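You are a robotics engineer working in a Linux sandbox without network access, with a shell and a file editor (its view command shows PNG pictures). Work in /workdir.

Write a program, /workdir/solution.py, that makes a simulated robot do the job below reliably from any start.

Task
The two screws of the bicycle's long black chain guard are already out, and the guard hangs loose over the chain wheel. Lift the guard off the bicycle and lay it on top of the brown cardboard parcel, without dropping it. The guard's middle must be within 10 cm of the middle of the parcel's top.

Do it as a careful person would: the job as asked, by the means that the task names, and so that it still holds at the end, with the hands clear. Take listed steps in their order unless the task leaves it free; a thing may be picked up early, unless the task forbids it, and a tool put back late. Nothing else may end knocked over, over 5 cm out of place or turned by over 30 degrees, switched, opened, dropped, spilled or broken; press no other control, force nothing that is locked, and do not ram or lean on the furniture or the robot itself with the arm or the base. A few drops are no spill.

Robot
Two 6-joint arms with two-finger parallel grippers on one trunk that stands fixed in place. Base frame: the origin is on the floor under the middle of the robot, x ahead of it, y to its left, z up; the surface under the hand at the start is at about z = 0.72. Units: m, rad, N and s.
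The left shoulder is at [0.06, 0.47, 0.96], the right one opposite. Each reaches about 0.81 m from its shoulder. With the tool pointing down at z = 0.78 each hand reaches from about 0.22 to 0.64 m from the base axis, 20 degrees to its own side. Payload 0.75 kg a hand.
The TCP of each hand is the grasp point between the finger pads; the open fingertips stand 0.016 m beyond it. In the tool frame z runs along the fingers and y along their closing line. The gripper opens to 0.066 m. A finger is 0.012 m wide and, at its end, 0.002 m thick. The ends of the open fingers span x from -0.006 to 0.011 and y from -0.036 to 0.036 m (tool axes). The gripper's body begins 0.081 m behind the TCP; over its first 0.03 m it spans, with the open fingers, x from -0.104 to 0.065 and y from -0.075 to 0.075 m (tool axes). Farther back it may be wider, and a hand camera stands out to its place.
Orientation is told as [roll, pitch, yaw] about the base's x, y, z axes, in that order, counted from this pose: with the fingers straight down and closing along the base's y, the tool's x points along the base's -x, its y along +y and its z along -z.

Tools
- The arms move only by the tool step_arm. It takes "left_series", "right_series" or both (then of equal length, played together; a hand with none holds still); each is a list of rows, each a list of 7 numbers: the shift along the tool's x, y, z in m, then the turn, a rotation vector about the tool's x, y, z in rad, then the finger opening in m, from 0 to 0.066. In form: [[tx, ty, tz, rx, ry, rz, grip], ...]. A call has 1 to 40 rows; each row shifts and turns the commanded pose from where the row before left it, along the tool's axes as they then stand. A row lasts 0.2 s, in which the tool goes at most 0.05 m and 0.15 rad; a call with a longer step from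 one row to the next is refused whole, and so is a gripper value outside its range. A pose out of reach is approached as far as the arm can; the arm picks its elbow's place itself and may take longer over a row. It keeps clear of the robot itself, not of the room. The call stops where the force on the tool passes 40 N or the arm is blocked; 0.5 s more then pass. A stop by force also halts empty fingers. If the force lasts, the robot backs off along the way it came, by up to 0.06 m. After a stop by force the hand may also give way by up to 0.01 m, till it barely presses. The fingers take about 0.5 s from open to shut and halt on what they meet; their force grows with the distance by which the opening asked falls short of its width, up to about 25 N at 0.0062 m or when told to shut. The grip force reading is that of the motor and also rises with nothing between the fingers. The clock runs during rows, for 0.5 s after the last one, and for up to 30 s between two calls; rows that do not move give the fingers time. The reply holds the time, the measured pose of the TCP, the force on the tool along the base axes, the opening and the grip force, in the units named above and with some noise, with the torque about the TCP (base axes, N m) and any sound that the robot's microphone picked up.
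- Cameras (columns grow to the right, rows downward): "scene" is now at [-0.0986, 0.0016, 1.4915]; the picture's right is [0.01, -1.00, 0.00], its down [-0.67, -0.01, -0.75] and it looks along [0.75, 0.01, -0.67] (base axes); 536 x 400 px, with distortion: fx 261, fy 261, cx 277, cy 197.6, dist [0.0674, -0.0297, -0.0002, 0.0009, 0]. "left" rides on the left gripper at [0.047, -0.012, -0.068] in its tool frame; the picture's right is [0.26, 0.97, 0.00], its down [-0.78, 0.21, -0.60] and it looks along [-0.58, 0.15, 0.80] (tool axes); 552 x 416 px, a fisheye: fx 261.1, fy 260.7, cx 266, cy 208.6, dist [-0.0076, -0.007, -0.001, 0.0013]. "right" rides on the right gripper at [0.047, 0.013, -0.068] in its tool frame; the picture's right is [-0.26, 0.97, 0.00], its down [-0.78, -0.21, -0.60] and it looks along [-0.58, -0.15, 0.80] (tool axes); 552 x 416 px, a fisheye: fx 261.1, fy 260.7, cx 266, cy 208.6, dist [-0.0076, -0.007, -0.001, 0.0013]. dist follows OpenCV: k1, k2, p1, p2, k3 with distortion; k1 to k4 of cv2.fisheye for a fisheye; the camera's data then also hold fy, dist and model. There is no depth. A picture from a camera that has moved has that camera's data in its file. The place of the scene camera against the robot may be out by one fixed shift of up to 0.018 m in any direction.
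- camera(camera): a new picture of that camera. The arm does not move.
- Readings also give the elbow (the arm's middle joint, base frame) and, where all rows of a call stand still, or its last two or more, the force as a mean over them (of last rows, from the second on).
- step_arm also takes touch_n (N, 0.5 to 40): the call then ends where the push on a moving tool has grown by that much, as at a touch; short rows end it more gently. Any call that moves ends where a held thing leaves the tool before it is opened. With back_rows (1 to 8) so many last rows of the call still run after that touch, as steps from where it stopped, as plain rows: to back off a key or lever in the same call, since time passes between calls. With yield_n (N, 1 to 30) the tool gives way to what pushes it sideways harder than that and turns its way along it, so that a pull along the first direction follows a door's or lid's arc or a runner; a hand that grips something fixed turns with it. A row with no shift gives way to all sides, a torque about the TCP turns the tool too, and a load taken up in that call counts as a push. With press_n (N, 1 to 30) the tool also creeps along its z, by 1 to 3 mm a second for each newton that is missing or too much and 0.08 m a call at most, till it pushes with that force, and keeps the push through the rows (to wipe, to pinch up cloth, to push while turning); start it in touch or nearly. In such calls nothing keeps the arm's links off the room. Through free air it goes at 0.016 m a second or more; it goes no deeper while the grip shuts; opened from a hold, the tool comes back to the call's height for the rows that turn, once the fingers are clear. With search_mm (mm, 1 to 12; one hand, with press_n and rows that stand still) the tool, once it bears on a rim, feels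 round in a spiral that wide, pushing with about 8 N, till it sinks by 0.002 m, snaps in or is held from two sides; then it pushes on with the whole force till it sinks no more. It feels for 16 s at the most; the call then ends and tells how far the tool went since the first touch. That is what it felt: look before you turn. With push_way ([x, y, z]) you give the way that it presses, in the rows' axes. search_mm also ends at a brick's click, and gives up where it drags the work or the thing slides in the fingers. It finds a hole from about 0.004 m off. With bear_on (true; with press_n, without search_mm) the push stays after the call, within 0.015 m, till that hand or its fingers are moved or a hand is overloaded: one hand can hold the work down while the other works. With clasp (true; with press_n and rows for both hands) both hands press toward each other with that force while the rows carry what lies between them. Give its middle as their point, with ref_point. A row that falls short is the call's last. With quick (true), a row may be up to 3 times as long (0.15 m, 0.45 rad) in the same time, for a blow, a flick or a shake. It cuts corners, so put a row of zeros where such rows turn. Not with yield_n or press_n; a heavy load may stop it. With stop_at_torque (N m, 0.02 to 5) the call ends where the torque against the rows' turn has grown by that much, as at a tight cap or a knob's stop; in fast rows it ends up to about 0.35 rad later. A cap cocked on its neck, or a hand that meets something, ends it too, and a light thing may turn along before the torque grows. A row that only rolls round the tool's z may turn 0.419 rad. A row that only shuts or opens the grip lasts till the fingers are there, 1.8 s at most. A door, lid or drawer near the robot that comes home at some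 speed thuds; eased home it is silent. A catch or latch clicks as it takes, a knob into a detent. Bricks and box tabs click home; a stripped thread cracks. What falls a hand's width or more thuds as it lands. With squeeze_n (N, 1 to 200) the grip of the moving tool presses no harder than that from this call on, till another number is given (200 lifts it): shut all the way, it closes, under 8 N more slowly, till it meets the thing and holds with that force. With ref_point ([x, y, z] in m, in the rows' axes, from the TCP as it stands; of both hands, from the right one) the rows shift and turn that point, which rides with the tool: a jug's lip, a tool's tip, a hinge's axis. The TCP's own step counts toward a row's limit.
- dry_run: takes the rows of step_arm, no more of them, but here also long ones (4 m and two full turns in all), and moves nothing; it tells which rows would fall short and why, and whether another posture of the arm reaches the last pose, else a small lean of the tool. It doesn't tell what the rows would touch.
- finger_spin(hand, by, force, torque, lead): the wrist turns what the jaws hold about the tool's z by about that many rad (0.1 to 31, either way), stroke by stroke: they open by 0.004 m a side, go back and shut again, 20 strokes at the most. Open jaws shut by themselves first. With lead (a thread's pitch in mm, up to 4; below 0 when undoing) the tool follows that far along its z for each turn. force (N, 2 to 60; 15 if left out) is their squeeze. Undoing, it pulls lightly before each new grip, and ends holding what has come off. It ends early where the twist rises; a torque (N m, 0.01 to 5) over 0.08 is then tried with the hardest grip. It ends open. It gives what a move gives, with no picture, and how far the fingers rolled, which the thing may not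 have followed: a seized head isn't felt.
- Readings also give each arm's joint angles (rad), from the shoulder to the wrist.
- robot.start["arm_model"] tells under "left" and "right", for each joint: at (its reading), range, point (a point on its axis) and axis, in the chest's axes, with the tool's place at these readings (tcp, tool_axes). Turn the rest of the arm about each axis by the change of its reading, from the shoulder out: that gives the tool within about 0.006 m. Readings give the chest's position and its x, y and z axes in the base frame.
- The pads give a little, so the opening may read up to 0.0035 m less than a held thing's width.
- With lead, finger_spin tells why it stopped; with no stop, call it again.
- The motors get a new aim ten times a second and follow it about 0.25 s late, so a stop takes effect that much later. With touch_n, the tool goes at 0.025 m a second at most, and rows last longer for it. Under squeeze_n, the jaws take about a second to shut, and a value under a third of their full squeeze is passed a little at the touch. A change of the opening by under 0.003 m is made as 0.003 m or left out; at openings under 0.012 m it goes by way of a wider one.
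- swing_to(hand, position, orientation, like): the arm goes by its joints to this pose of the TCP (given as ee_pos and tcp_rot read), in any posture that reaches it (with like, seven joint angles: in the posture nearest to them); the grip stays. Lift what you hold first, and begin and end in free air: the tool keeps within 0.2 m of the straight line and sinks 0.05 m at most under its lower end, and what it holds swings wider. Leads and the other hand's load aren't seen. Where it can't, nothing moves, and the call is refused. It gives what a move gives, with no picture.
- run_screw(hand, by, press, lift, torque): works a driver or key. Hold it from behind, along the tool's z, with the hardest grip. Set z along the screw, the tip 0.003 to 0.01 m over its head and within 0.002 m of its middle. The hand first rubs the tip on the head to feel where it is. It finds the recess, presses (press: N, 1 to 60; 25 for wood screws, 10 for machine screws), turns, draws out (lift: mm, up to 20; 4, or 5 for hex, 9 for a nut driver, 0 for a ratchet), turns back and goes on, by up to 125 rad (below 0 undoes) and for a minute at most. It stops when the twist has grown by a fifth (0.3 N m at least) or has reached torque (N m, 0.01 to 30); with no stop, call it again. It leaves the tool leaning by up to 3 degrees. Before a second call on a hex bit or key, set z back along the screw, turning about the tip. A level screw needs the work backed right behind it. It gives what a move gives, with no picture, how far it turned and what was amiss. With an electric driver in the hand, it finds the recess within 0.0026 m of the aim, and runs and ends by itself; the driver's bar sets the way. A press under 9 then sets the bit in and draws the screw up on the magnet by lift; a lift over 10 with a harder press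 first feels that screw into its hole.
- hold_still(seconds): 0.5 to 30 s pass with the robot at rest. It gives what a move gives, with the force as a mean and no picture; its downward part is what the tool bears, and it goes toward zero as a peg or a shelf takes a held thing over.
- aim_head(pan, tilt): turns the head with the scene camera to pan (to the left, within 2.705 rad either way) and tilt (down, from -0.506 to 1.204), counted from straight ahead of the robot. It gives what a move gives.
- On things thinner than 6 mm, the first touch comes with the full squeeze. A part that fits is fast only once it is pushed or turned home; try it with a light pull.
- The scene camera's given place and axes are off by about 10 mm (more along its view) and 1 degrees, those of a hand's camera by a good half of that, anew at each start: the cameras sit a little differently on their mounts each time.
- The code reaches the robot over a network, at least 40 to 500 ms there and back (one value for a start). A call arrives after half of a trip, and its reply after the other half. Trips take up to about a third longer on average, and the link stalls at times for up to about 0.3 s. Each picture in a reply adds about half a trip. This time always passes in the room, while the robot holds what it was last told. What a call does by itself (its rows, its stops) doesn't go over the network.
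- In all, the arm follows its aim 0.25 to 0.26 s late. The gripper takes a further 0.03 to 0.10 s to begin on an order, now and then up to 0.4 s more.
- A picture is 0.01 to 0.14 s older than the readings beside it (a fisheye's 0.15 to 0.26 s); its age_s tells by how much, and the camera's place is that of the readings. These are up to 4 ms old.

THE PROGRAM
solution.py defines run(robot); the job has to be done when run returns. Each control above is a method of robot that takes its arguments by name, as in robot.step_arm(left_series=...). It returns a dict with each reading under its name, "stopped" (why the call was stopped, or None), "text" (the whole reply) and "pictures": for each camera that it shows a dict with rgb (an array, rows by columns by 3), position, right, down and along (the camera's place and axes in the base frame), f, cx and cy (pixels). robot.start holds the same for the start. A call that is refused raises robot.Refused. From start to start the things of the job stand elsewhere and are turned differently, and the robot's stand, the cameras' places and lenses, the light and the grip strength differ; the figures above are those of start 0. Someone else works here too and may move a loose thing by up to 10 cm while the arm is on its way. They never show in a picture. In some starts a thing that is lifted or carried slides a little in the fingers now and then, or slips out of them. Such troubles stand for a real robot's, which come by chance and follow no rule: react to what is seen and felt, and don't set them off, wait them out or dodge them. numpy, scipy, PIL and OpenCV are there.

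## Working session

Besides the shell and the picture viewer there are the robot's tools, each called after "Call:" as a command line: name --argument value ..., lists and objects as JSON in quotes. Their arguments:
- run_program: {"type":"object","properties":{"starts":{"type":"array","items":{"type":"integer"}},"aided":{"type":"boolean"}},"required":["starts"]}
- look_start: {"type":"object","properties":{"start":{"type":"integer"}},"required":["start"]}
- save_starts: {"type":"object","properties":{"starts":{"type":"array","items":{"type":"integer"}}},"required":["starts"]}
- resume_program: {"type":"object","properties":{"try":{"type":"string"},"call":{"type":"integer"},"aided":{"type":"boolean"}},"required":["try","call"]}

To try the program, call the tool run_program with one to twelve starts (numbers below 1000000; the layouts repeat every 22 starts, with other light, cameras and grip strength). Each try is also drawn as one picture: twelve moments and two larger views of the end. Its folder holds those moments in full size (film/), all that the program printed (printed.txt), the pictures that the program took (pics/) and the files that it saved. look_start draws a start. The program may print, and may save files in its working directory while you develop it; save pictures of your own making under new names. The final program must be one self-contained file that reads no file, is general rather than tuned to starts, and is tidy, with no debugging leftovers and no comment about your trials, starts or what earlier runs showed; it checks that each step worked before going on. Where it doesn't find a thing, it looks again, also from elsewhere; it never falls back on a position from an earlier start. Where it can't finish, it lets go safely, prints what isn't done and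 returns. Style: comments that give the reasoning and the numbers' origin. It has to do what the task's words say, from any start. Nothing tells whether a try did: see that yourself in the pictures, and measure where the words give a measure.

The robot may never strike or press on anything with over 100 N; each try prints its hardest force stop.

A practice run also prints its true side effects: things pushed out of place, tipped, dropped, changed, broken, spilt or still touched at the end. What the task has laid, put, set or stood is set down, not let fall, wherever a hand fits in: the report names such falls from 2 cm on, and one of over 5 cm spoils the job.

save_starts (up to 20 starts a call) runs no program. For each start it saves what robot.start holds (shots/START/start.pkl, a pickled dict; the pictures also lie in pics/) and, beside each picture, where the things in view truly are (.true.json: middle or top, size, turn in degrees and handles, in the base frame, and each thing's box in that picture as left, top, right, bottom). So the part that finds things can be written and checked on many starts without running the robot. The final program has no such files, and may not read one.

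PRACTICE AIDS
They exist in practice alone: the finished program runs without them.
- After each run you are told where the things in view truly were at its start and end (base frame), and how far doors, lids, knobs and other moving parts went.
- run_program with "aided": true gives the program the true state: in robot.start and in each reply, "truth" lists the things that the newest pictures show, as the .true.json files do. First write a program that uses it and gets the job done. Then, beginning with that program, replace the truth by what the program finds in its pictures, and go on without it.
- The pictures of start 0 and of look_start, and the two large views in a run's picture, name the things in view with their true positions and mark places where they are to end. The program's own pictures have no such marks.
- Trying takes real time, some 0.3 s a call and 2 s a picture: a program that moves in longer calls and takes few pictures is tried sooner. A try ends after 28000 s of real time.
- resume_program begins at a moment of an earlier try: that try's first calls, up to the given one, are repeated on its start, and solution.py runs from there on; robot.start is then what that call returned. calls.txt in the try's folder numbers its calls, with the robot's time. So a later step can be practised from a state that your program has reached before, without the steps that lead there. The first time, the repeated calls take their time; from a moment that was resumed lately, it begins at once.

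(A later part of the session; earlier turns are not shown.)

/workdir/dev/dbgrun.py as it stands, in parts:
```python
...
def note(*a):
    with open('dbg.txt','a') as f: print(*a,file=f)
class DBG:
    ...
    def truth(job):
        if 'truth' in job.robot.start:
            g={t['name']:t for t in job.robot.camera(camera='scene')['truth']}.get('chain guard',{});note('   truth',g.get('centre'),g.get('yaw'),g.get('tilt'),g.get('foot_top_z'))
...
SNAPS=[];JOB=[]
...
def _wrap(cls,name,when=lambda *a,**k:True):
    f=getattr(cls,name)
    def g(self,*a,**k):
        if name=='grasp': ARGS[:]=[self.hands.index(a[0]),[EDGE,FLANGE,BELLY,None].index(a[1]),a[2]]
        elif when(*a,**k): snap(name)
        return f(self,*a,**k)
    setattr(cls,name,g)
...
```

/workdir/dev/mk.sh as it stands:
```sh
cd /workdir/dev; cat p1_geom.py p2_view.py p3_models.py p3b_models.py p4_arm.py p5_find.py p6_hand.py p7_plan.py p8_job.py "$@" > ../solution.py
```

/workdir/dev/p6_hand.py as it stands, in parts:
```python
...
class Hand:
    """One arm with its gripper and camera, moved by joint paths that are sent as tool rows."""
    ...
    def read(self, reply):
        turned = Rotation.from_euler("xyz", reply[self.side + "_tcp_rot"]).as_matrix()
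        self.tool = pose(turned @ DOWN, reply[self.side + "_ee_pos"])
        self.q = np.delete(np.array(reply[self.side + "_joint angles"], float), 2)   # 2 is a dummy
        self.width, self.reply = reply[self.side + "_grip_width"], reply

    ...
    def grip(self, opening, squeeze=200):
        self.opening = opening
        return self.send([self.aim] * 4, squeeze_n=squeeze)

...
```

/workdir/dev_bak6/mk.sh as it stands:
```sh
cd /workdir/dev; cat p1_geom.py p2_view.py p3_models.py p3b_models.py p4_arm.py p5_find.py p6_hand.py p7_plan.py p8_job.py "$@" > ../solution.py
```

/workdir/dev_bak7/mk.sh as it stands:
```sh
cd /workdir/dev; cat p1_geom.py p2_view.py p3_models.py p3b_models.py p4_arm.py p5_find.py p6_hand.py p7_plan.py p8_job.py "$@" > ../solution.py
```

```bash
cd /workdir/runs; for d in 040_start290 044_start293 068_start500; do echo "== $d"; cut -c1-140 $d/printed.txt | head -8; [ -f $d/dbg.txt ] && sed -n '/^shut/,$p' $d/dbg.txt | cut -c1-130 | head -16; done; grep -l "held thing left" */dbg.txt */printed.txt
```

```text
== 040_start290
Setback: the guard is not where the hand expected it
Setback: the arm stopped: stopped in row 8 (left hand): the force on the tool passed its limit at 40 N (the readings are from after the stop
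Setback: the arm stopped: stopped in row 6 (left hand): the force on the tool passed its limit at 40 N (the readings are from after the stop
Setback: the guard has left the hand
Not done: the guard was not seen lying on the parcel.
== 044_start293
Setback: the arm stopped: stopped in row 15 (left hand): the force on the tool passed its limit at 40 N (the readings are from after the sto
Setback: the guard did not come free
Setback: the guard is not where the hand expected it
Setback: the guard is not where the hand expected it
Setback: the guard is not where the hand expected it
Setback: the guard is not where the hand expected it
Not done: the guard was not seen lying on the parcel.
== 068_start500
Setback: the guard has left the hand
Setback: the guard has left the hand
Setback: the fingers missed the guard
Setback: the guard has left the hand
Not done: the guard was not seen lying on the parcel.
068_start500/dbg.txt
070_start500/dbg.txt
090_start27/dbg.txt
090_start5/dbg.txt
092_start5/dbg.txt
100_start625/dbg.txt
101_start625/dbg.txt
104_start614/dbg.txt
022_start54/printed.txt
026_start53/printed.txt
026_start9/printed.txt
```

Call:
run_program --starts '[54,53,9,500,290,293]'

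```text
start 54: the program ran to its end; ended at 94 s after 49 calls; force stops 0; side effects: none; picture: runs/109_start54/film.png
truly, at the start (base frame, m): chain guard middle [0.605, 0.323, 1.022], turned -92.0 degrees; parcel middle [0.463, -0.063, 0.795], turned -39.0 degrees; rear guard bracket middle [0.599, 0.437, 1.11], turned to 0.0 degrees (shut 0.0, open 0.0); right pedal middle [0.512, 0.332, 0.942], turned to 0.0 degrees (shut 0.0, open 360.0); front wheel middle [0.622, -0.421, 1.063], turned to -0.6 degrees (shut 0.0, open 360.0); rear sprocket middle [0.615, 0.697, 1.112], turned to -2.3 degrees (shut 0.0, open 360.0); rear brake stirrup middle [0.659, 0.342, 1.053], slid to -0.0 (shut 0.0, open 0.004); rear wheel middle [0.662, 0.697, 1.112], turned to 0.0 degrees (shut 0.0, open 360.0); flat screwdriver middle [0.406, -0.474, 0.731], turned -30.0 degrees
truly, at the end (base frame, m): chain guard middle [0.485, -0.085, 0.885], turned -161.0 degrees; parcel middle [0.463, -0.063, 0.795], turned -39.0 degrees; rear guard bracket middle [0.599, 0.437, 1.11], turned to -0.0 degrees (shut 0.0, open 0.0); front wheel middle [0.622, -0.421, 1.062], turned to -0.6 degrees (shut 0.0, open 360.0); right pedal middle [0.512, 0.331, 0.941], turned to 0.0 degrees (shut 0.0, open 360.0); spray bottle trigger middle [0.48, -0.733, 0.945], turned to -0.0 degrees (shut 0.0, open 20.0); rear brake stirrup middle [0.659, 0.342, 1.053], slid to -0.0 (shut 0.0, open 0.004); flat screwdriver middle [0.406, -0.474, 0.731], turned -30.0 degrees; rear wheel middle [0.662, 0.697, 1.112], turned to 0.0 degrees (shut 0.0, open 360.0)
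truly, parts that move: rear guard bracket turns from 0 (shut) to 0 (open) degrees: 0 at the start, 0 to 0 on the way, -0 at the end; right pedal turns from 0 (shut) to 360 (open) degrees: 0 at the start, 0 to 0 on the way, 0 at the end; front wheel turns from 0 (shut) to 360 (open) degrees: -0.6 at the start, -0.7 to -0.6 on the way, -0.6 at the end; rear sprocket turns from 0 (shut) to 360 (open) degrees: -2.3 at the start, -3.8 to -2.3 on the way, -3.7 at the end; rear brake stirrup slides from 0 (shut) to 4 (open) mm: -0 at the start, -0 to -0 on the way, -0 at the end; rear wheel turns from 0 (shut) to 360 (open) degrees: 0 at the start, 0 to 0 on the way, 0 at the end; pedal crank turns from 0 (shut) to 360 (open) degrees: -1 at the start, -1.6 to -1 on the way, -1.6 at the end; stand catch turns from 0 (shut) to 90 (open) degrees: -0 at the start, -0 to -0 on the way, -0 at the end
The guard lies on the parcel.

start 53: the program ran to its end; ended at 161 s after 80 calls; force stops 1, the hardest at 40 N; side effects: none; picture: runs/109_start53/film.png
truly, at the start (base frame, m): chain guard middle [0.705, 0.223, 1.022], turned -92.0 degrees; parcel middle [0.556, -0.077, 0.795], turned -148.0 degrees; stand catch middle [0.68, 0.631, 1.092], turned to -0.0 degrees (shut 0.0, open 90.0); rear guard bracket middle [0.699, 0.337, 1.11], turned to 0.0 degrees (shut 0.0, open 0.0); front wheel middle [0.722, -0.521, 1.063], turned to -0.6 degrees (shut 0.0, open 360.0); rear sprocket middle [0.715, 0.597, 1.112], turned to -2.3 degrees (shut 0.0, open 360.0); right pedal middle [0.612, 0.232, 0.942], turned to 0.0 degrees (shut 0.0, open 360.0)
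truly, at the end (base frame, m): chain guard middle [0.573, -0.063, 0.885], turned 164.0 degrees; parcel middle [0.556, -0.077, 0.795], turned -148.0 degrees; stand catch middle [0.68, 0.631, 1.092], turned to -0.0 degrees (shut 0.0, open 90.0); rear guard bracket middle [0.699, 0.337, 1.11], turned to -0.0 degrees (shut 0.0, open 0.0); front wheel middle [0.722, -0.521, 1.062], turned to -0.6 degrees (shut 0.0, open 360.0); rear sprocket middle [0.715, 0.597, 1.112], turned to -3.5 degrees (shut 0.0, open 360.0)
truly, parts that move: stand catch turns from 0 (shut) to 90 (open) degrees: -0 at the start, -0 to -0 on the way, -0 at the end; rear guard bracket turns from 0 (shut) to 0 (open) degrees: 0 at the start, 0 to 0 on the way, -0 at the end; front wheel turns from 0 (shut) to 360 (open) degrees: -0.6 at the start, -0.6 to -0.6 on the way, -0.6 at the end; rear sprocket turns from 0 (shut) to 360 (open) degrees: -2.3 at the start, -3.6 to -2.3 on the way, -3.5 at the end; right pedal turns from 0 (shut) to 360 (open) degrees: 0 at the start, 0 to 0 on the way, 0 at the end; rear brake stirrup slides from 0 (shut) to 4 (open) mm: -0 at the start, -0 to -0 on the way, -0 at the end; rear wheel turns from 0 (shut) to 360 (open) degrees: 0 at the start, 0 to 0 on the way, 0 at the end; pedal crank turns from 0 (shut) to 360 (open) degrees: -1 at the start, -1.5 to -1 on the way, -1.4 at the end
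The guard lies on the parcel.

start 9: the program ran to its end; ended at 157 s after 79 calls; force stops 0; side effects: none; picture: runs/109_start9/film.png
truly, at the start (base frame, m): chain guard middle [0.705, 0.223, 1.022], turned -92.0 degrees; parcel middle [0.556, -0.077, 0.795], turned -148.0 degrees; stand catch middle [0.68, 0.631, 1.092], turned to -0.0 degrees (shut 0.0, open 90.0); rear guard bracket middle [0.699, 0.337, 1.11], turned to 0.0 degrees (shut 0.0, open 0.0); front wheel middle [0.722, -0.521, 1.063], turned to -0.6 degrees (shut 0.0, open 360.0); rear sprocket middle [0.715, 0.597, 1.112], turned to -2.3 degrees (shut 0.0, open 360.0); right pedal middle [0.612, 0.232, 0.942], turned to 0.0 degrees (shut 0.0, open 360.0)
truly, at the end (base frame, m): chain guard middle [0.574, -0.066, 0.885], turned 164.0 degrees; parcel middle [0.556, -0.077, 0.795], turned -148.0 degrees; stand catch middle [0.68, 0.631, 1.092], turned to -0.0 degrees (shut 0.0, open 90.0); rear guard bracket middle [0.699, 0.337, 1.11], turned to -0.0 degrees (shut 0.0, open 0.0); front wheel middle [0.722, -0.521, 1.062], turned to -0.6 degrees (shut 0.0, open 360.0); rear sprocket middle [0.715, 0.597, 1.112], turned to -3.3 degrees (shut 0.0, open 360.0)
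truly, parts that move: stand catch turns from 0 (shut) to 90 (open) degrees: -0 at the start, -0 to -0 on the way, -0 at the end; rear guard bracket turns from 0 (shut) to 0 (open) degrees: 0 at the start, 0 to 0 on the way, -0 at the end; front wheel turns from 0 (shut) to 360 (open) degrees: -0.6 at the start, -0.6 to -0.6 on the way, -0.6 at the end; rear sprocket turns from 0 (shut) to 360 (open) degrees: -2.3 at the start, -3.5 to -2.3 on the way, -3.3 at the end; right pedal turns from 0 (shut) to 360 (open) degrees: 0 at the start, 0 to 0 on the way, 0 at the end; rear brake stirrup slides from 0 (shut) to 4 (open) mm: -0 at the start, -0 to -0 on the way, -0 at the end; rear wheel turns from 0 (shut) to 360 (open) degrees: 0 at the start, 0 to 0 on the way, 0 at the end; pedal crank turns from 0 (shut) to 360 (open) degrees: -1 at the start, -1.5 to -1 on the way, -1.4 at the end
The guard lies on the parcel.

start 500: the program ran to its end; ended at 194 s after 118 calls; force stops 1, the hardest at 40 N; side effects: none; picture: runs/109_start500/film.png
truly, at the start (base frame, m): chain guard middle [0.555, 0.273, 1.022], turned -92.0 degrees; parcel middle [0.385, 0.05, 0.795], turned -116.0 degrees; rear guard bracket middle [0.549, 0.387, 1.11], turned to 0.0 degrees (shut 0.0, open 0.0); front wheel middle [0.572, -0.471, 1.063], turned to -0.6 degrees (shut 0.0, open 360.0); stand catch middle [0.53, 0.681, 1.092], turned to -0.0 degrees (shut 0.0, open 90.0); rear sprocket middle [0.565, 0.647, 1.112], turned to -2.3 degrees (shut 0.0, open 360.0); right pedal middle [0.462, 0.282, 0.942], turned to 0.0 degrees (shut 0.0, open 360.0); rear wheel middle [0.612, 0.647, 1.112], turned to 0.0 degrees (shut 0.0, open 360.0); rear brake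 stirrup middle [0.609, 0.292, 1.053], slid to -0.0 (shut 0.0, open 0.004); front brake stirrup middle [0.589, -0.298, 1.407], slid to -0.0 (shut 0.0, open 0.004); flat screwdriver middle [0.356, -0.524, 0.731], turned -30.0 degrees; bicycle middle [0.612, 0.374, 1.34], turned -90.0 degrees; bicycle stand middle [0.611, 0.63, 0.887], turned to -0.0 degrees (shut 0.0, open 72.0)
truly, at the end (base frame, m): chain guard middle [0.389, 0.063, 0.885], turned -83.0 degrees; parcel middle [0.385, 0.05, 0.795], turned -116.0 degrees; rear guard bracket middle [0.55, 0.388, 1.11], turned to -0.0 degrees (shut 0.0, open 0.0); front wheel middle [0.572, -0.471, 1.062], turned to -0.6 degrees (shut 0.0, open 360.0); rear sprocket middle [0.565, 0.647, 1.112], turned to -12.1 degrees (shut 0.0, open 360.0); right pedal middle [0.462, 0.273, 0.933], turned to 0.0 degrees (shut 0.0, open 360.0); rear wheel middle [0.612, 0.647, 1.112], turned to -0.1 degrees (shut 0.0, open 360.0); rear brake stirrup middle [0.609, 0.292, 1.053], slid to -0.0 (shut 0.0, open 0.004); flat screwdriver middle [0.356, -0.524, 0.731], turned -30.0 degrees; bicycle middle [0.613, 0.374, 1.34], turned -90.0 degrees; front guard screw middle [0.35, -0.4, 0.727], turned -90.0 degrees; rear guard screw middle [0.35, -0.35, 0.727], turned -90.0 degrees
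truly, parts that move: rear guard bracket turns from 0 (shut) to 0 (open) degrees: 0 at the start, 0 to 0 on the way, -0 at the end; front wheel turns from 0 (shut) to 360 (open) degrees: -0.6 at the start, -0.6 to -0.6 on the way, -0.6 at the end; stand catch turns from 0 (shut) to 90 (open) degrees: -0 at the start, -0 to -0 on the way, -0 at the end; rear sprocket turns from 0 (shut) to 360 (open) degrees: -2.3 at the start, -12.1 to -2.3 on the way, -12.1 at the end; right pedal turns from 0 (shut) to 360 (open) degrees: 0 at the start, 0 to 0 on the way, 0 at the end; rear wheel turns from 0 (shut) to 360 (open) degrees: 0 at the start, -0.1 to 0 on the way, -0.1 at the end; rear brake stirrup slides from 0 (shut) to 4 (open) mm: -0 at the start, -0 to -0 on the way, -0 at the end; front brake stirrup slides from 0 (shut) to 4 (open) mm: -0 at the start, -0 to -0 on the way, -0 at the end
Setback: the guard has left the hand
Setback: the guard has left the hand
The guard lies on the parcel.

start 290: the program ran to its end; ended at 169 s after 85 calls; force stops 3, the hardest at 40 N; side effects: none; picture: runs/109_start290/film.png
truly, at the start (base frame, m): chain guard middle [0.605, 0.123, 1.022], turned -92.0 degrees; parcel middle [0.456, -0.118, 0.795], turned 30.0 degrees; stand catch middle [0.58, 0.531, 1.092], turned to -0.0 degrees (shut 0.0, open 90.0); rear sprocket middle [0.615, 0.497, 1.112], turned to -2.3 degrees (shut 0.0, open 360.0); rear wheel middle [0.662, 0.497, 1.112], turned to 0.0 degrees (shut 0.0, open 360.0); front wheel middle [0.622, -0.621, 1.063], turned to -0.6 degrees (shut 0.0, open 360.0); rear guard bracket middle [0.599, 0.237, 1.11], turned to 0.0 degrees (shut 0.0, open 0.0); front brake stirrup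 middle [0.639, -0.448, 1.407], slid to -0.0 (shut 0.0, open 0.004)
truly, at the end (base frame, m): chain guard middle [0.507, -0.09, 0.885], turned 120.0 degrees; parcel middle [0.457, -0.117, 0.795], turned 30.0 degrees; stand catch middle [0.58, 0.531, 1.092], turned to -0.0 degrees (shut 0.0, open 90.0); rear sprocket middle [0.615, 0.497, 1.112], turned to -5.3 degrees (shut 0.0, open 360.0); front wheel middle [0.622, -0.621, 1.062], turned to -0.6 degrees (shut 0.0, open 360.0); rear wheel middle [0.662, 0.497, 1.112], turned to 0.0 degrees (shut 0.0, open 360.0); rear guard bracket middle [0.599, 0.237, 1.11], turned to -0.0 degrees (shut 0.0, open 0.0); front brake stirrup middle [0.638, -0.448, 1.406], slid to -0.0 (shut 0.0, open 0.004); rear guard screw middle [0.4, -0.5, 0.727], turned -90.0 degrees
truly, parts that move: stand catch turns from 0 (shut) to 90 (open) degrees: -0 at the start, -0 to -0 on the way, -0 at the end; rear sprocket turns from 0 (shut) to 360 (open) degrees: -2.3 at the start, -5.3 to -2.3 on the way, -5.3 at the end; rear wheel turns from 0 (shut) to 360 (open) degrees: 0 at the start, 0 to 0 on the way, 0 at the end; front wheel turns from 0 (shut) to 360 (open) degrees: -0.6 at the start, -0.6 to -0.6 on the way, -0.6 at the end; rear guard bracket turns from 0 (shut) to 0 (open) degrees: 0 at the start, 0 to 0 on the way, -0 at the end; front brake stirrup slides from 0 (shut) to 4 (open) mm: -0 at the start, -0 to -0 on the way, -0 at the end; right pedal turns from 0 (shut) to 360 (open) degrees: 0 at the start, 0 to 0 on the way, 0 at the end; rear brake stirrup slides from 0 (shut) to 4 (open) mm: -0 at the start, -0 to -0 on the way, -0 at the end
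The guard lies on the parcel.

start 293: the program ran to its end; ended at 182 s after 82 calls; force stops 1, the hardest at 40 N; side effects: none; picture: runs/109_start293/film.png
truly, at the start (base frame, m): chain guard middle [0.624, 0.162, 1.022], turned -47.0 degrees; parcel middle [0.685, -0.166, 0.795], turned -137.0 degrees; bicycle stand middle [0.411, 0.453, 0.887], turned to -0.0 degrees (shut 0.0, open 72.0); brown rag middle [0.467, 0.345, 0.735], its own corners [[0.486, 0.395, 0.721], [0.418, 0.438, 0.72], [0.439, 0.34, 0.721], [0.545, 0.351, 0.722]], 25% lying open; short screw middle [0.585, 0.376, 0.724], turned -15.0 degrees; stand catch middle [0.317, 0.432, 1.092], turned to -0.0 degrees (shut 0.0, open 90.0); pliers handle middle [0.637, 0.335, 0.729], turned to -0.0 degrees (shut -13.0, open 22.0); combination pliers middle [0.651, 0.36, 0.728], turned -45.0 degrees; rear sprocket middle [0.366, 0.433, 1.112], turned to -2.3 degrees (shut 0.0, open 360.0); rear wheel middle [0.399, 0.466, 1.112], turned to 0.0 degrees (shut 0.0, open 360.0); right pedal middle [0.552, 0.102, 0.942], turned to 0.0 degrees (shut 0.0, open 360.0)
truly, at the end (base frame, m): chain guard middle [0.65, -0.15, 0.885], turned 135.0 degrees; parcel middle [0.685, -0.166, 0.795], turned -137.0 degrees; stand catch middle [0.317, 0.432, 1.092], turned to -0.0 degrees (shut 0.0, open 90.0); rear wheel middle [0.399, 0.466, 1.112], turned to 0.0 degrees (shut 0.0, open 360.0); rear guard bracket middle [0.539, 0.238, 1.11], turned to -0.0 degrees (shut 0.0, open 0.0); bicycle stand middle [0.411, 0.453, 0.887], turned to -0.0 degrees (shut 0.0, open 72.0); rear brake stirrup middle [0.649, 0.213, 1.053], slid to -0.0 (shut 0.0, open 0.004); right pedal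 middle [0.553, 0.101, 0.941], turned to 0.0 degrees (shut 0.0, open 360.0)
truly, parts that move: bicycle stand turns from 0 (shut) to 72 (open) degrees: -0 at the start, -0 to -0 on the way, -0 at the end; stand catch turns from 0 (shut) to 90 (open) degrees: -0 at the start, -0 to -0 on the way, -0 at the end; pliers handle turns from -13 (shut) to 22 (open) degrees: -0 at the start, -0 to -0 on the way, -0 at the end; rear sprocket turns from 0 (shut) to 360 (open) degrees: -2.3 at the start, -3.6 to -2.3 on the way, -3.5 at the end; rear wheel turns from 0 (shut) to 360 (open) degrees: 0 at the start, 0 to 0 on the way, 0 at the end; right pedal turns from 0 (shut) to 360 (open) degrees: 0 at the start, 0 to 0 on the way, 0 at the end; rear guard bracket turns from 0 (shut) to 0 (open) degrees: 0 at the start, 0 to 0 on the way, -0 at the end; rear brake stirrup slides from 0 (shut) to 4 (open) mm: -0 at the start, -0 to -0 on the way, -0 at the end
The guard lies on the parcel.
```

```bash
cd /workdir/runs; cut -c1-150 109_start500/dbg.txt | grep -v "^\[.*see"; sed -n '/^shut/,$p' 068_start500/dbg.txt | cut -c1-130 | head -30
```

```text
[0] survey [ 568  297 1022] [396  71] s2.00 z-0.29 cr221
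pick left E 41 [1.5 1.6 1.6 1.8 2.1 1.9]
 in [-1  1  1] [0 0 0] w58
#23 grip
shut 0.039
 [-1 -2 -2] [1 0 0] w35
 [-1 -2  1] [-1  0  0] w34
  ! t43 n5 row 2 : the held thing left the tool;  e15 p[ 524  245 1126] q[0.45, 0.01, 1.57, 0.02, 0.69, -0.95] f[ 4 -2  3]
 stopped in row 2 (left hand): the held thing left the tool; [ 4 14  3] [-2 -1  1] w0
SETBACK the guard has left the hand
[5] survey [ 553  264 1019] [385  41] s2.00 z-0.25 cr221
pick left E 39 [1.6 1.7 2.  2.3 2.1]
 in [ 0 -2  7] [ 0 -1  0] w57
#54 grip
shut 0.0414
 [-2 -4 -3] [0 1 0] w32
 [-11 -10   2] [-1  1 -1] w12
  ! t92 n4 row 3  F e29 p[ 518  232 1109] q[0.47, 0.08, 1.49, 0.02, 0.84, -0.94] f[-10   1  10]
 [ 4  2 -1] [0 0 0] w0
SETBACK the guard has left the hand
[9] survey [ 556  265 1016] [387  43] s2.00 z-0.25 cr221
pick left E 43 [1.7 2.  2.3 2.2 2.7]
 in [-1 -2  6] [ 0 -1  0] w58
#86 grip
shut 0.0402
 [-2 -3 -1] [ 1  0 -1] w37
 [-2 -4  1] [ 0  0 -1] w36
 [1 4 4] [-1  0  1] w30
 [2 1 0] [0 0 1] w30
 [0 0 0] [0 0 0] w30
 [1 1 4] [0 0 0] w30
 [-2  2  1] [0 0 0] w30
#96 lay
[13] hold 0.84 44,59,0 z5,-100,7
[14] parcel 1.00 [0.386 0.044 0.87 ] tilt0
cost 2.0
place c2.0 at[ 0  0 18] roll155 yaw-152
[15] parcel 1.00 [0.384 0.045 0.87 ] tilt0
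[16] hold 0.80 44,59,0 z3,-100,7
place c1.2 at[ 0  0 18] roll155 yaw-152
 [ 1 -2 -1] [0 0 0] w29
 [ 1 -2  9] [ 0 -1 -1] w66
 [ 3 -1  6] [ 0 -1 -1] w66
[17] left 0.34 40,53,-9
gap 0.028
 [0 0 0] [0 0 0] w66
[18] survey [388  61 889] [386  44] s1.69 z-1.00 cr221
```

View /workdir/runs/109_start500/film.png

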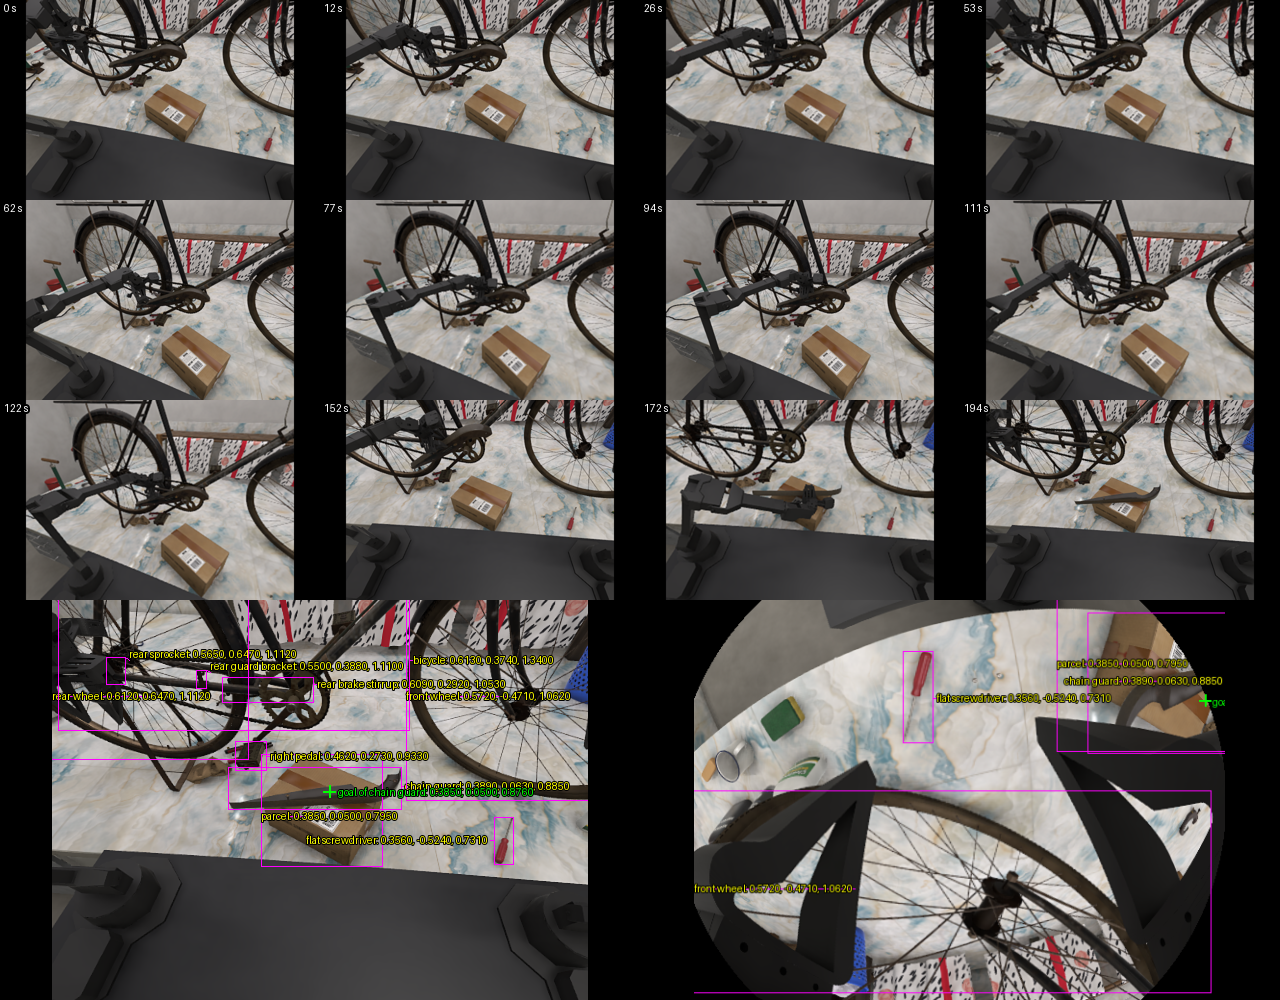

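```bash
cd /workdir/dev; cat > xd.py <<'E'
import os,re
K=int(re.findall(r'start(\d+)',os.getcwd())[-1]);SHARE=[0,.3,.55,.8][(K//22)%4];DROPPED=[]
_follow=Hand.follow
def _f(self,corners,pace):
    j=JOB[0]
    if not DROPPED and j.holder is self and len(corners)>12 and SNAPS and SNAPS[-1]['tag'] in('lay','hand_over'):
        n=int(SHARE*len(corners));DROPPED.append(1)
        if n: _follow(self,corners[:n],np.broadcast_to(pace,len(corners))[:n])
        self.grip(.06);self.grip(0);note('DROP',SHARE,np.round(1000*(self.tool@j.held)[:3,3]));DBG.truth(j)
        return 'the held thing left the tool'
    return _follow(self,corners,pace)
Hand.follow=_f
def _step(job,hand,goal,stopped):
    note(f" {stopped[:60] if stopped else ''}{np.round(1000*(hand.tool[:3,3]-goal[:3,3])).astype(int)} w{hand.width*1000:.0f}")
DBG.step=staticmethod(_step)
_wrap(Job,'survey',lambda:bool(DROPPED))
E
sh mk.sh dbgrun.py xd.py; python3 -c "
for k in (704,728,752,776,712,736): print(k,k%22,(k//22)%4)"
```

```text
704 0 0
728 2 1
752 4 2
776 6 3
712 8 0
736 10 1
```

Call:
run_program --starts '[704,728,752,777,712,736]' --aided true

```text
start 704: the program ran to its end; ended at 175 s after 94 calls; force stops 0; side effects: none; picture: runs/110_start704/film.png
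truly, at the start (base frame, m): chain guard middle [0.605, 0.323, 1.022], turned -92.0 degrees; parcel middle [0.441, -0.056, 0.795], turned 61.0 degrees; rear guard bracket middle [0.599, 0.437, 1.11], turned to 0.0 degrees (shut 0.0, open 0.0); right pedal middle [0.512, 0.332, 0.942], turned to 0.0 degrees (shut 0.0, open 360.0); front wheel middle [0.622, -0.421, 1.063], turned to -0.6 degrees (shut 0.0, open 360.0); rear sprocket middle [0.615, 0.697, 1.112], turned to -2.3 degrees (shut 0.0, open 360.0); rear brake stirrup middle [0.659, 0.342, 1.053], slid to -0.0 (shut 0.0, open 0.004); rear wheel middle [0.662, 0.697, 1.112], turned to 0.0 degrees (shut 0.0, open 360.0); flat screwdriver middle [0.406, -0.474, 0.731], turned -30.0 degrees
truly, at the end (base frame, m): chain guard middle [0.395, -0.068, 0.885], turned -95.0 degrees; parcel middle [0.441, -0.056, 0.795], turned 61.0 degrees; rear guard bracket middle [0.599, 0.437, 1.11], turned to -0.0 degrees (shut 0.0, open 0.0); front wheel middle [0.622, -0.421, 1.062], turned to -0.6 degrees (shut 0.0, open 360.0); rear brake stirrup middle [0.659, 0.342, 1.053], slid to -0.0 (shut 0.0, open 0.004); flat screwdriver middle [0.406, -0.474, 0.731], turned -30.0 degrees; rear wheel middle [0.662, 0.697, 1.112], turned to 0.1 degrees (shut 0.0, open 360.0)
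truly, parts that move: rear guard bracket turns from 0 (shut) to 0 (open) degrees: 0 at the start, 0 to 0 on the way, -0 at the end; right pedal turns from 0 (shut) to 360 (open) degrees: 0 at the start, 0 to 64.5 on the way, 64.5 at the end; front wheel turns from 0 (shut) to 360 (open) degrees: -0.6 at the start, -0.6 to -0.6 on the way, -0.6 at the end; rear sprocket turns from 0 (shut) to 360 (open) degrees: -2.3 at the start, -128.3 to -2.3 on the way, -128.3 at the end; rear brake stirrup slides from 0 (shut) to 4 (open) mm: -0 at the start, -0 to -0 on the way, -0 at the end; rear wheel turns from 0 (shut) to 360 (open) degrees: 0 at the start, 0 to 0.1 on the way, 0.1 at the end; pedal crank turns from 0 (shut) to 360 (open) degrees: -1 at the start, -53.4 to -1 on the way, -53.4 at the end; stand catch turns from 0 (shut) to 90 (open) degrees: -0 at the start, -0 to -0 on the way, -0 at the end
Setback: the arm stopped: the held thing left the tool
Setback: the guard has left the hand
The guard lies on the parcel.

start 728: the program ran to its end; ended at 256 s after 124 calls; force stops 12, the hardest at 42 N; side effects: parcel was pushed out of place; chain guard was dropped, not set down; picture: runs/110_start728/film.png
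truly, at the start (base frame, m): chain guard middle [0.555, 0.273, 1.022], turned -92.0 degrees; parcel middle [0.486, -0.033, 0.795], turned 112.0 degrees; rear guard bracket middle [0.549, 0.387, 1.11], turned to 0.0 degrees (shut 0.0, open 0.0); front wheel middle [0.572, -0.471, 1.063], turned to -0.6 degrees (shut 0.0, open 360.0); rear sprocket middle [0.565, 0.647, 1.112], turned to -2.3 degrees (shut 0.0, open 360.0); right pedal middle [0.462, 0.282, 0.942], turned to 0.0 degrees (shut 0.0, open 360.0); rear wheel middle [0.612, 0.647, 1.112], turned to 0.0 degrees (shut 0.0, open 360.0); rear brake stirrup middle [0.609, 0.292, 1.053], slid to -0.0 (shut 0.0, open 0.004); front brake stirrup middle [0.589, -0.298, 1.407], slid to -0.0 (shut 0.0, open 0.004); flat screwdriver middle [0.356, -0.524, 0.731], turned -30.0 degrees; bicycle middle [0.612, 0.374, 1.34], turned -90.0 degrees; bicycle stand middle [0.611, 0.63, 0.887], turned to -0.0 degrees (shut 0.0, open 72.0)
truly, at the end (base frame, m): chain guard middle [0.244, 0.01, 0.776], turned -90.0 degrees; parcel middle [0.42, -0.001, 0.795], turned 107.0 degrees; rear guard bracket middle [0.549, 0.387, 1.11], turned to -0.0 degrees (shut 0.0, open 0.0); front wheel middle [0.572, -0.471, 1.062], turned to -0.6 degrees (shut 0.0, open 360.0); rear sprocket middle [0.565, 0.647, 1.112], turned to -3.7 degrees (shut 0.0, open 360.0); right pedal middle [0.462, 0.281, 0.941], turned to 231.8 degrees (shut 0.0, open 360.0); rear wheel middle [0.612, 0.647, 1.112], turned to 0.0 degrees (shut 0.0, open 360.0); rear brake stirrup middle [0.609, 0.292, 1.053], slid to -0.0 (shut 0.0, open 0.004); front brake stirrup middle [0.588, -0.298, 1.406], slid to -0.0 (shut 0.0, open 0.004); bicycle middle [0.612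, 0.374, 1.34], turned -90.0 degrees; flat screwdriver middle [0.356, -0.524, 0.731], turned -30.0 degrees; bicycle stand middle [0.611, 0.63, 0.887], turned to -0.0 degrees (shut 0.0, open 72.0)
truly, parts that move: rear guard bracket turns from 0 (shut) to 0 (open) degrees: 0 at the start, 0 to 0 on the way, -0 at the end; front wheel turns from 0 (shut) to 360 (open) degrees: -0.6 at the start, -0.6 to -0.6 on the way, -0.6 at the end; rear sprocket turns from 0 (shut) to 360 (open) degrees: -2.3 at the start, -3.7 to -2.3 on the way, -3.7 at the end; right pedal turns from 0 (shut) to 360 (open) degrees: 0 at the start, 0 to 231.8 on the way, 231.8 at the end; rear wheel turns from 0 (shut) to 360 (open) degrees: 0 at the start, 0 to 0 on the way, 0 at the end; rear brake stirrup slides from 0 (shut) to 4 (open) mm: -0 at the start, -0 to -0 on the way, -0 at the end; front brake stirrup slides from 0 (shut) to 4 (open) mm: -0 at the start, -0 to -0 on the way, -0 at the end; bicycle stand turns from 0 (shut) to 72 (open) degrees: -0 at the start, -0 to -0 on the way, -0 at the end
Setback: the arm stopped: the held thing left the tool
Setback: the guard has left the hand
Setback: the arm stopped: stopped in row 26 (right hand): the force on the tool passed its limit at 40 N (the readings are from after the stop); the commanded pose is now the measured one
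Setback: the arm stopped: stopped in row 27 (right hand): the force on the tool passed its limit at 42 N (the readings are from after the stop); the commanded pose is now the measured one
Setback: the arm stopped: stopped in row 24 (right hand): the force on the tool passed its limit at 40 N (the readings are from after the stop); the commanded pose is now the measured one
Setback: no hand can get at the guard
Not done: the guard was not seen lying on the parcel.

start 752: the program ran to its end; ended at 143 s after 81 calls; force stops 0; side effects: chain guard on the floor; chain guard was dropped, not set down; picture: runs/110_start752/film.png
truly, at the start (base frame, m): chain guard middle [0.605, 0.123, 1.022], turned -92.0 degrees; parcel middle [0.456, -0.118, 0.795], turned 30.0 degrees; stand catch middle [0.58, 0.531, 1.092], turned to -0.0 degrees (shut 0.0, open 90.0); rear sprocket middle [0.615, 0.497, 1.112], turned to -2.3 degrees (shut 0.0, open 360.0); rear wheel middle [0.662, 0.497, 1.112], turned to 0.0 degrees (shut 0.0, open 360.0); front wheel middle [0.622, -0.621, 1.063], turned to -0.6 degrees (shut 0.0, open 360.0); rear guard bracket middle [0.599, 0.237, 1.11], turned to 0.0 degrees (shut 0.0, open 0.0); front brake stirrup middle [0.639, -0.448, 1.407], slid to -0.0 (shut 0.0, open 0.004)
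truly, at the end (base frame, m): chain guard middle [0.082, 0.333, 0.05], turned 30.0 degrees; parcel middle [0.455, -0.118, 0.795], turned 30.0 degrees; stand catch middle [0.58, 0.531, 1.092], turned to -0.0 degrees (shut 0.0, open 90.0); rear sprocket middle [0.615, 0.497, 1.112], turned to -23.2 degrees (shut 0.0, open 360.0); front wheel middle [0.622, -0.621, 1.062], turned to -0.6 degrees (shut 0.0, open 360.0); rear wheel middle [0.662, 0.497, 1.112], turned to 0.0 degrees (shut 0.0, open 360.0); rear guard bracket middle [0.599, 0.237, 1.11], turned to -0.0 degrees (shut 0.0, open 0.0); rear guard screw middle [0.4, -0.5, 0.727], turned -90.0 degrees; front guard screw middle [0.4, -0.55, 0.727], turned -90.0 degrees
truly, parts that move: stand catch turns from 0 (shut) to 90 (open) degrees: -0 at the start, -0 to -0 on the way, -0 at the end; rear sprocket turns from 0 (shut) to 360 (open) degrees: -2.3 at the start, -23.2 to -2.3 on the way, -23.2 at the end; rear wheel turns from 0 (shut) to 360 (open) degrees: 0 at the start, 0 to 0 on the way, 0 at the end; front wheel turns from 0 (shut) to 360 (open) degrees: -0.6 at the start, -0.6 to -0.6 on the way, -0.6 at the end; rear guard bracket turns from 0 (shut) to 0 (open) degrees: 0 at the start, 0 to 0 on the way, -0 at the end; front brake stirrup slides from 0 (shut) to 4 (open) mm: -0 at the start, -0 to -0 on the way, -0 at the end; right pedal turns from 0 (shut) to 360 (open) degrees: 0 at the start, -7 to 0 on the way, -7 at the end; bicycle stand turns from 0 (shut) to 72 (open) degrees: -0 at the start, -0 to -0 on the way, -0 at the end
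Setback: the arm stopped: the held thing left the tool
Setback: the guard has left the hand
Setback: no hand can get at the guard
Setback: the bicycle, the parcel or the guard is not to be seen
Setback: the bicycle, the parcel or the guard is not to be seen
Setback: the bicycle, the parcel or the guard is not to be seen
Not done: the guard was not seen lying on the parcel.

start 777: the program ran to its end; ended at 259 s after 116 calls; force stops 0; side effects: none; picture: runs/110_start777/film.png
truly, at the start (base frame, m): chain guard middle [0.624, 0.162, 1.022], turned -47.0 degrees; parcel middle [0.685, -0.166, 0.795], turned -137.0 degrees; bicycle stand middle [0.411, 0.453, 0.887], turned to -0.0 degrees (shut 0.0, open 72.0); brown rag middle [0.467, 0.345, 0.735], its own corners [[0.486, 0.395, 0.721], [0.418, 0.438, 0.72], [0.439, 0.34, 0.721], [0.545, 0.351, 0.722]], 25% lying open; short screw middle [0.585, 0.376, 0.724], turned -15.0 degrees; stand catch middle [0.317, 0.432, 1.092], turned to -0.0 degrees (shut 0.0, open 90.0); pliers handle middle [0.637, 0.335, 0.729], turned to -0.0 degrees (shut -13.0, open 22.0); combination pliers middle [0.651, 0.36, 0.728], turned -45.0 degrees; rear sprocket middle [0.366, 0.433, 1.112], turned to -2.3 degrees (shut 0.0, open 360.0); rear wheel middle [0.399, 0.466, 1.112], turned to 0.0 degrees (shut 0.0, open 360.0); right pedal middle [0.552, 0.102, 0.942], turned to 0.0 degrees (shut 0.0, open 360.0)
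truly, at the end (base frame, m): chain guard middle [0.674, -0.184, 0.885], turned 95.0 degrees; parcel middle [0.685, -0.166, 0.795], turned -137.0 degrees; rear sprocket middle [0.366, 0.432, 1.112], turned to -3.4 degrees (shut 0.0, open 360.0); rear wheel middle [0.399, 0.466, 1.112], turned to 0.0 degrees (shut 0.0, open 360.0); rear guard bracket middle [0.539, 0.238, 1.11], turned to -0.0 degrees (shut 0.0, open 0.0); bicycle stand middle [0.411, 0.453, 0.887], turned to -0.0 degrees (shut 0.0, open 72.0); rear brake stirrup middle [0.649, 0.213, 1.053], slid to -0.0 (shut 0.0, open 0.004); right pedal middle [0.552, 0.101, 0.941], turned to 0.0 degrees (shut 0.0, open 360.0)
truly, parts that move: bicycle stand turns from 0 (shut) to 72 (open) degrees: -0 at the start, -0 to -0 on the way, -0 at the end; stand catch turns from 0 (shut) to 90 (open) degrees: -0 at the start, -0 to -0 on the way, -0 at the end; pliers handle turns from -13 (shut) to 22 (open) degrees: -0 at the start, -0 to -0 on the way, -0 at the end; rear sprocket turns from 0 (shut) to 360 (open) degrees: -2.3 at the start, -3.4 to -2.3 on the way, -3.4 at the end; rear wheel turns from 0 (shut) to 360 (open) degrees: 0 at the start, 0 to 0 on the way, 0 at the end; right pedal turns from 0 (shut) to 360 (open) degrees: 0 at the start, 0 to 0 on the way, 0 at the end; rear guard bracket turns from 0 (shut) to 0 (open) degrees: 0 at the start, 0 to 0 on the way, -0 at the end; rear brake stirrup slides from 0 (shut) to 4 (open) mm: -0 at the start, -0 to -0 on the way, -0 at the end
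Setback: the arm stopped: the held thing left the tool
Setback: the guard has left the hand
The guard lies on the parcel.

start 712: the program ran to its end; ended at 117 s after 59 calls; force stops 0; side effects: none; picture: runs/110_start712/film.png
truly, at the start (base frame, m): chain guard middle [0.452, -0.411, 0.905], turned -146.0 degrees; parcel middle [0.578, -0.226, 0.795], turned -111.0 degrees; front guard bracket middle [0.395, -0.534, 1.087], turned to -0.0 degrees (shut 0.0, open 0.0); long brake rod middle [0.357, -0.616, 1.269], slid to -0.0 (shut -0.001, open 0.005); pedal crank middle [0.493, -0.494, 1.058], turned to -54.6 degrees (shut 0.0, open 360.0); right pedal middle [0.387, -0.407, 0.88], turned to 56.1 degrees (shut 0.0, open 360.0); rear brake stirrup middle [0.603, -0.399, 1.053], slid to -0.0 (shut 0.0, open 0.004); left pedal middle [0.617, -0.599, 1.236], turned to 0.4 degrees (shut 0.0, open 360.0); rear guard bracket middle [0.628, -0.289, 1.11], turned to -0.0 degrees (shut 0.0, open 0.0); bicycle middle [0.663, -0.343, 1.34], turned -135.0 degrees
truly, at the end (base frame, m): chain guard middle [0.308, -0.295, 0.775], turned -110.0 degrees; parcel middle [0.578, -0.226, 0.795], turned -111.0 degrees; long brake rod middle [0.357, -0.616, 1.269], slid to -0.0 (shut -0.001, open 0.005); front guard bracket middle [0.395, -0.534, 1.087], turned to -0.0 degrees (shut 0.0, open 0.0); lower bell crank middle [0.441, -0.531, 1.101], turned to -0.0 degrees (shut -1.0, open 5.0); pedal crank middle [0.493, -0.494, 1.058], turned to -54.5 degrees (shut 0.0, open 360.0); right pedal middle [0.387, -0.407, 0.881], turned to 118.5 degrees (shut 0.0, open 360.0); rear brake stirrup middle [0.603, -0.399, 1.053], slid to -0.0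 (shut 0.0, open 0.004); left pedal middle [0.617, -0.599, 1.236], turned to 0.3 degrees (shut 0.0, open 360.0); rear guard bracket middle [0.628, -0.289, 1.11], turned to -0.0 degrees (shut 0.0, open 0.0); handlebar middle [0.264, -0.761, 1.536], turned to -42.0 degrees (shut -62.0, open 62.0)
truly, parts that move: front guard bracket turns from 0 (shut) to 0 (open) degrees: -0 at the start, -0 to -0 on the way, -0 at the end; long brake rod slides from -1 (shut) to 5 (open) mm: -0 at the start, -0 to -0 on the way, -0 at the end; pedal crank turns from 0 (shut) to 360 (open) degrees: -54.6 at the start, -54.6 to -54.5 on the way, -54.5 at the end; right pedal turns from 0 (shut) to 360 (open) degrees: 56.1 at the start, 56 to 118.5 on the way, 118.5 at the end; rear brake stirrup slides from 0 (shut) to 4 (open) mm: -0 at the start, -0 to -0 on the way, -0 at the end; left pedal turns from 0 (shut) to 360 (open) degrees: 0.4 at the start, 0.3 to 0.4 on the way, 0.3 at the end; rear guard bracket turns from 0 (shut) to 0 (open) degrees: -0 at the start, -0 to -0 on the way, -0 at the end; upper bell crank turns from -3 (shut) to 15 (open) degrees: -0 at the start, -0 to -0 on the way, -0 at the end
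Setback: the bicycle has been moved
Setback: the bicycle has been moved
Setback: the arm stopped: the held thing left the tool
Setback: the guard has left the hand
Setback: no hand can get at the guard
Setback: no hand can get at the guard
Not done: the guard was not seen lying on the parcel.

start 736: the program ran to its end; ended at 145 s after 74 calls; force stops 0; side effects: none; picture: runs/110_start736/film.png
truly, at the start (base frame, m): chain guard middle [0.605, 0.323, 1.022], turned -92.0 degrees; parcel middle [0.463, -0.063, 0.795], turned -39.0 degrees; rear guard bracket middle [0.599, 0.437, 1.11], turned to 0.0 degrees (shut 0.0, open 0.0); right pedal middle [0.512, 0.332, 0.942], turned to 0.0 degrees (shut 0.0, open 360.0); front wheel middle [0.622, -0.421, 1.063], turned to -0.6 degrees (shut 0.0, open 360.0); rear sprocket middle [0.615, 0.697, 1.112], turned to -2.3 degrees (shut 0.0, open 360.0); rear brake stirrup middle [0.659, 0.342, 1.053], slid to -0.0 (shut 0.0, open 0.004); rear wheel middle [0.662, 0.697, 1.112], turned to 0.0 degrees (shut 0.0, open 360.0); flat screwdriver middle [0.406, -0.474, 0.731], turned -30.0 degrees
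truly, at the end (base frame, m): chain guard middle [0.715, 0.253, 0.745], turned -104.0 degrees; parcel middle [0.463, -0.064, 0.795], turned -39.0 degrees; rear guard bracket middle [0.6, 0.437, 1.11], turned to -0.0 degrees (shut 0.0, open 0.0); front wheel middle [0.622, -0.421, 1.063], turned to -0.6 degrees (shut 0.0, open 360.0); right pedal middle [0.513, 0.331, 0.941], turned to 0.0 degrees (shut 0.0, open 360.0); rear sprocket middle [0.616, 0.697, 1.112], turned to -3.6 degrees (shut 0.0, open 360.0); rear brake stirrup middle [0.66, 0.342, 1.053], slid to -0.0 (shut 0.0, open 0.004); flat screwdriver middle [0.406, -0.474, 0.731], turned -30.0 degrees; rear wheel middle [0.663, 0.697, 1.112], turned to 0.0 degrees (shut 0.0, open 360.0)
truly, parts that move: rear guard bracket turns from 0 (shut) to 0 (open) degrees: 0 at the start, 0 to 0 on the way, -0 at the end; right pedal turns from 0 (shut) to 360 (open) degrees: 0 at the start, 0 to 0 on the way, 0 at the end; front wheel turns from 0 (shut) to 360 (open) degrees: -0.6 at the start, -0.6 to -0.6 on the way, -0.6 at the end; rear sprocket turns from 0 (shut) to 360 (open) degrees: -2.3 at the start, -3.6 to -2.3 on the way, -3.6 at the end; rear brake stirrup slides from 0 (shut) to 4 (open) mm: -0 at the start, -0 to -0 on the way, -0 at the end; rear wheel turns from 0 (shut) to 360 (open) degrees: 0 at the start, 0 to 0 on the way, 0 at the end; pedal crank turns from 0 (shut) to 360 (open) degrees: -1 at the start, -1.5 to -1 on the way, -1.5 at the end; long brake rod slides from -1 (shut) to 5 (open) mm: -0 at the start, -0 to -0 on the way, -0 at the end
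Setback: the arm stopped: the held thing left the tool
Setback: the guard has left the hand
Setback: no hand can get at the guard
Setback: no hand can get at the guard
Setback: no hand can get at the guard
Setback: no hand can get at the guard
Not done: the guard was not seen lying on the parcel.
```

```bash
cd /workdir/runs; python3 - <<'E'
import glob,re,collections
L=collections.defaultdict(list)
for d in sorted(glob.glob('*_start*')):
    n,k=map(int,re.findall(r'\d+',d))
    try: t=open(d+'/printed.txt').read()
    except: continue
    if n>=60 and ('lies on the parcel' in t or 'Not done' in t): L[k%22].append(f"{n}:{k}{'+' if 'The guard lies' in t else '-'}{t.count('Setback') or ''}")
for l in range(22): print(l,' '.join(L[l]))
E
cut -c1-130 110_start712/dbg.txt | head -50
```

```text
0 72:484+ 73:528+ 97:616+ 110:704+2
1 75:551+ 97:617+
2 73:530+ 97:618+ 110:728-6
3 68:509+ 75:553+ 97:619+ 100:641+ 108:619+
4 75:554+ 97:620+ 109:290+ 110:752-6
5 90:27-6 90:5-6 94:27+ 94:5+ 95:115+ 95:71+ 95:93+ 96:49+ 100:137+
6 96:600+ 100:600+ 108:600+
7 75:557-6 82:557+ 82:579+ 109:293+ 110:777+2
8 75:558-6 82:558+ 82:580+ 110:712-6
9 96:603+ 100:625-6 108:625+ 109:53+ 109:9+
10 96:604+ 109:54+ 110:736-6
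11 96:605+
12 75:562+ 96:606+
13 68:519+ 96:607+
14 75:564+ 96:608+
15 73:543+ 97:609+
16 68:500-4 72:500+ 73:544+ 97:610+ 109:500+2
17 68:501+ 97:611+
18 97:612+
19 68:503+1 72:503+1 97:613+
20 68:504+ 75:570+ 97:614+ 100:614+ 100:636+ 108:614+ 108:636+
21 68:505+ 72:505+ 97:615+
[0] survey [ 493 -464  892] [ 605 -239] s1.54 z-0.99 cr137
pick right F 111 [ 3.4  3.9  3.4  2.9  3.8 12.3  3.5]
SETBACK the bicycle has been moved
[1] survey [ 484 -458  885] [ 586 -237] s1.44 z-0.99 cr140
pick right F 58 [2.1 1.9 2.7 2.3 3.4]
SETBACK the bicycle has been moved
[2] survey [ 477 -451  893] [ 586 -237] s1.49 z-1.00 cr140
pick right F 92 [12.5  3.7  4.4 12.9  4. ]
[3] see 0.84 140,48,-74
[4] see 0.80 124,96,-86
[5] see 0.83 85,58,-43
 in [1 0 1] w34
shut 0.0029
#40 lay
[6] hold 0.82 61,54,-12 z-59,-2,81
[7] parcel 1.00 [ 0.594 -0.211  0.87 ] tilt0
cost 2.4
place c2.4 at[20 20 15] roll180 yaw156
DROP 0 [ 386. -418.  970.]
   truth [0.308, -0.295, 0.775] -110.0 90 [0.72, 0.831]
SETBACK the arm stopped: the held thing left the tool
#48 lay
SETBACK the guard has left the hand
#54 survey
[8] survey [ 304 -197  733] [ 581 -194] s1.48 z1.00 cr137
SETBACK no hand can get at the guard
#57 survey
[9] survey [ 319 -217  730] [ 608 -184] s1.57 z0.97 cr71
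SETBACK no hand can get at the guard
```

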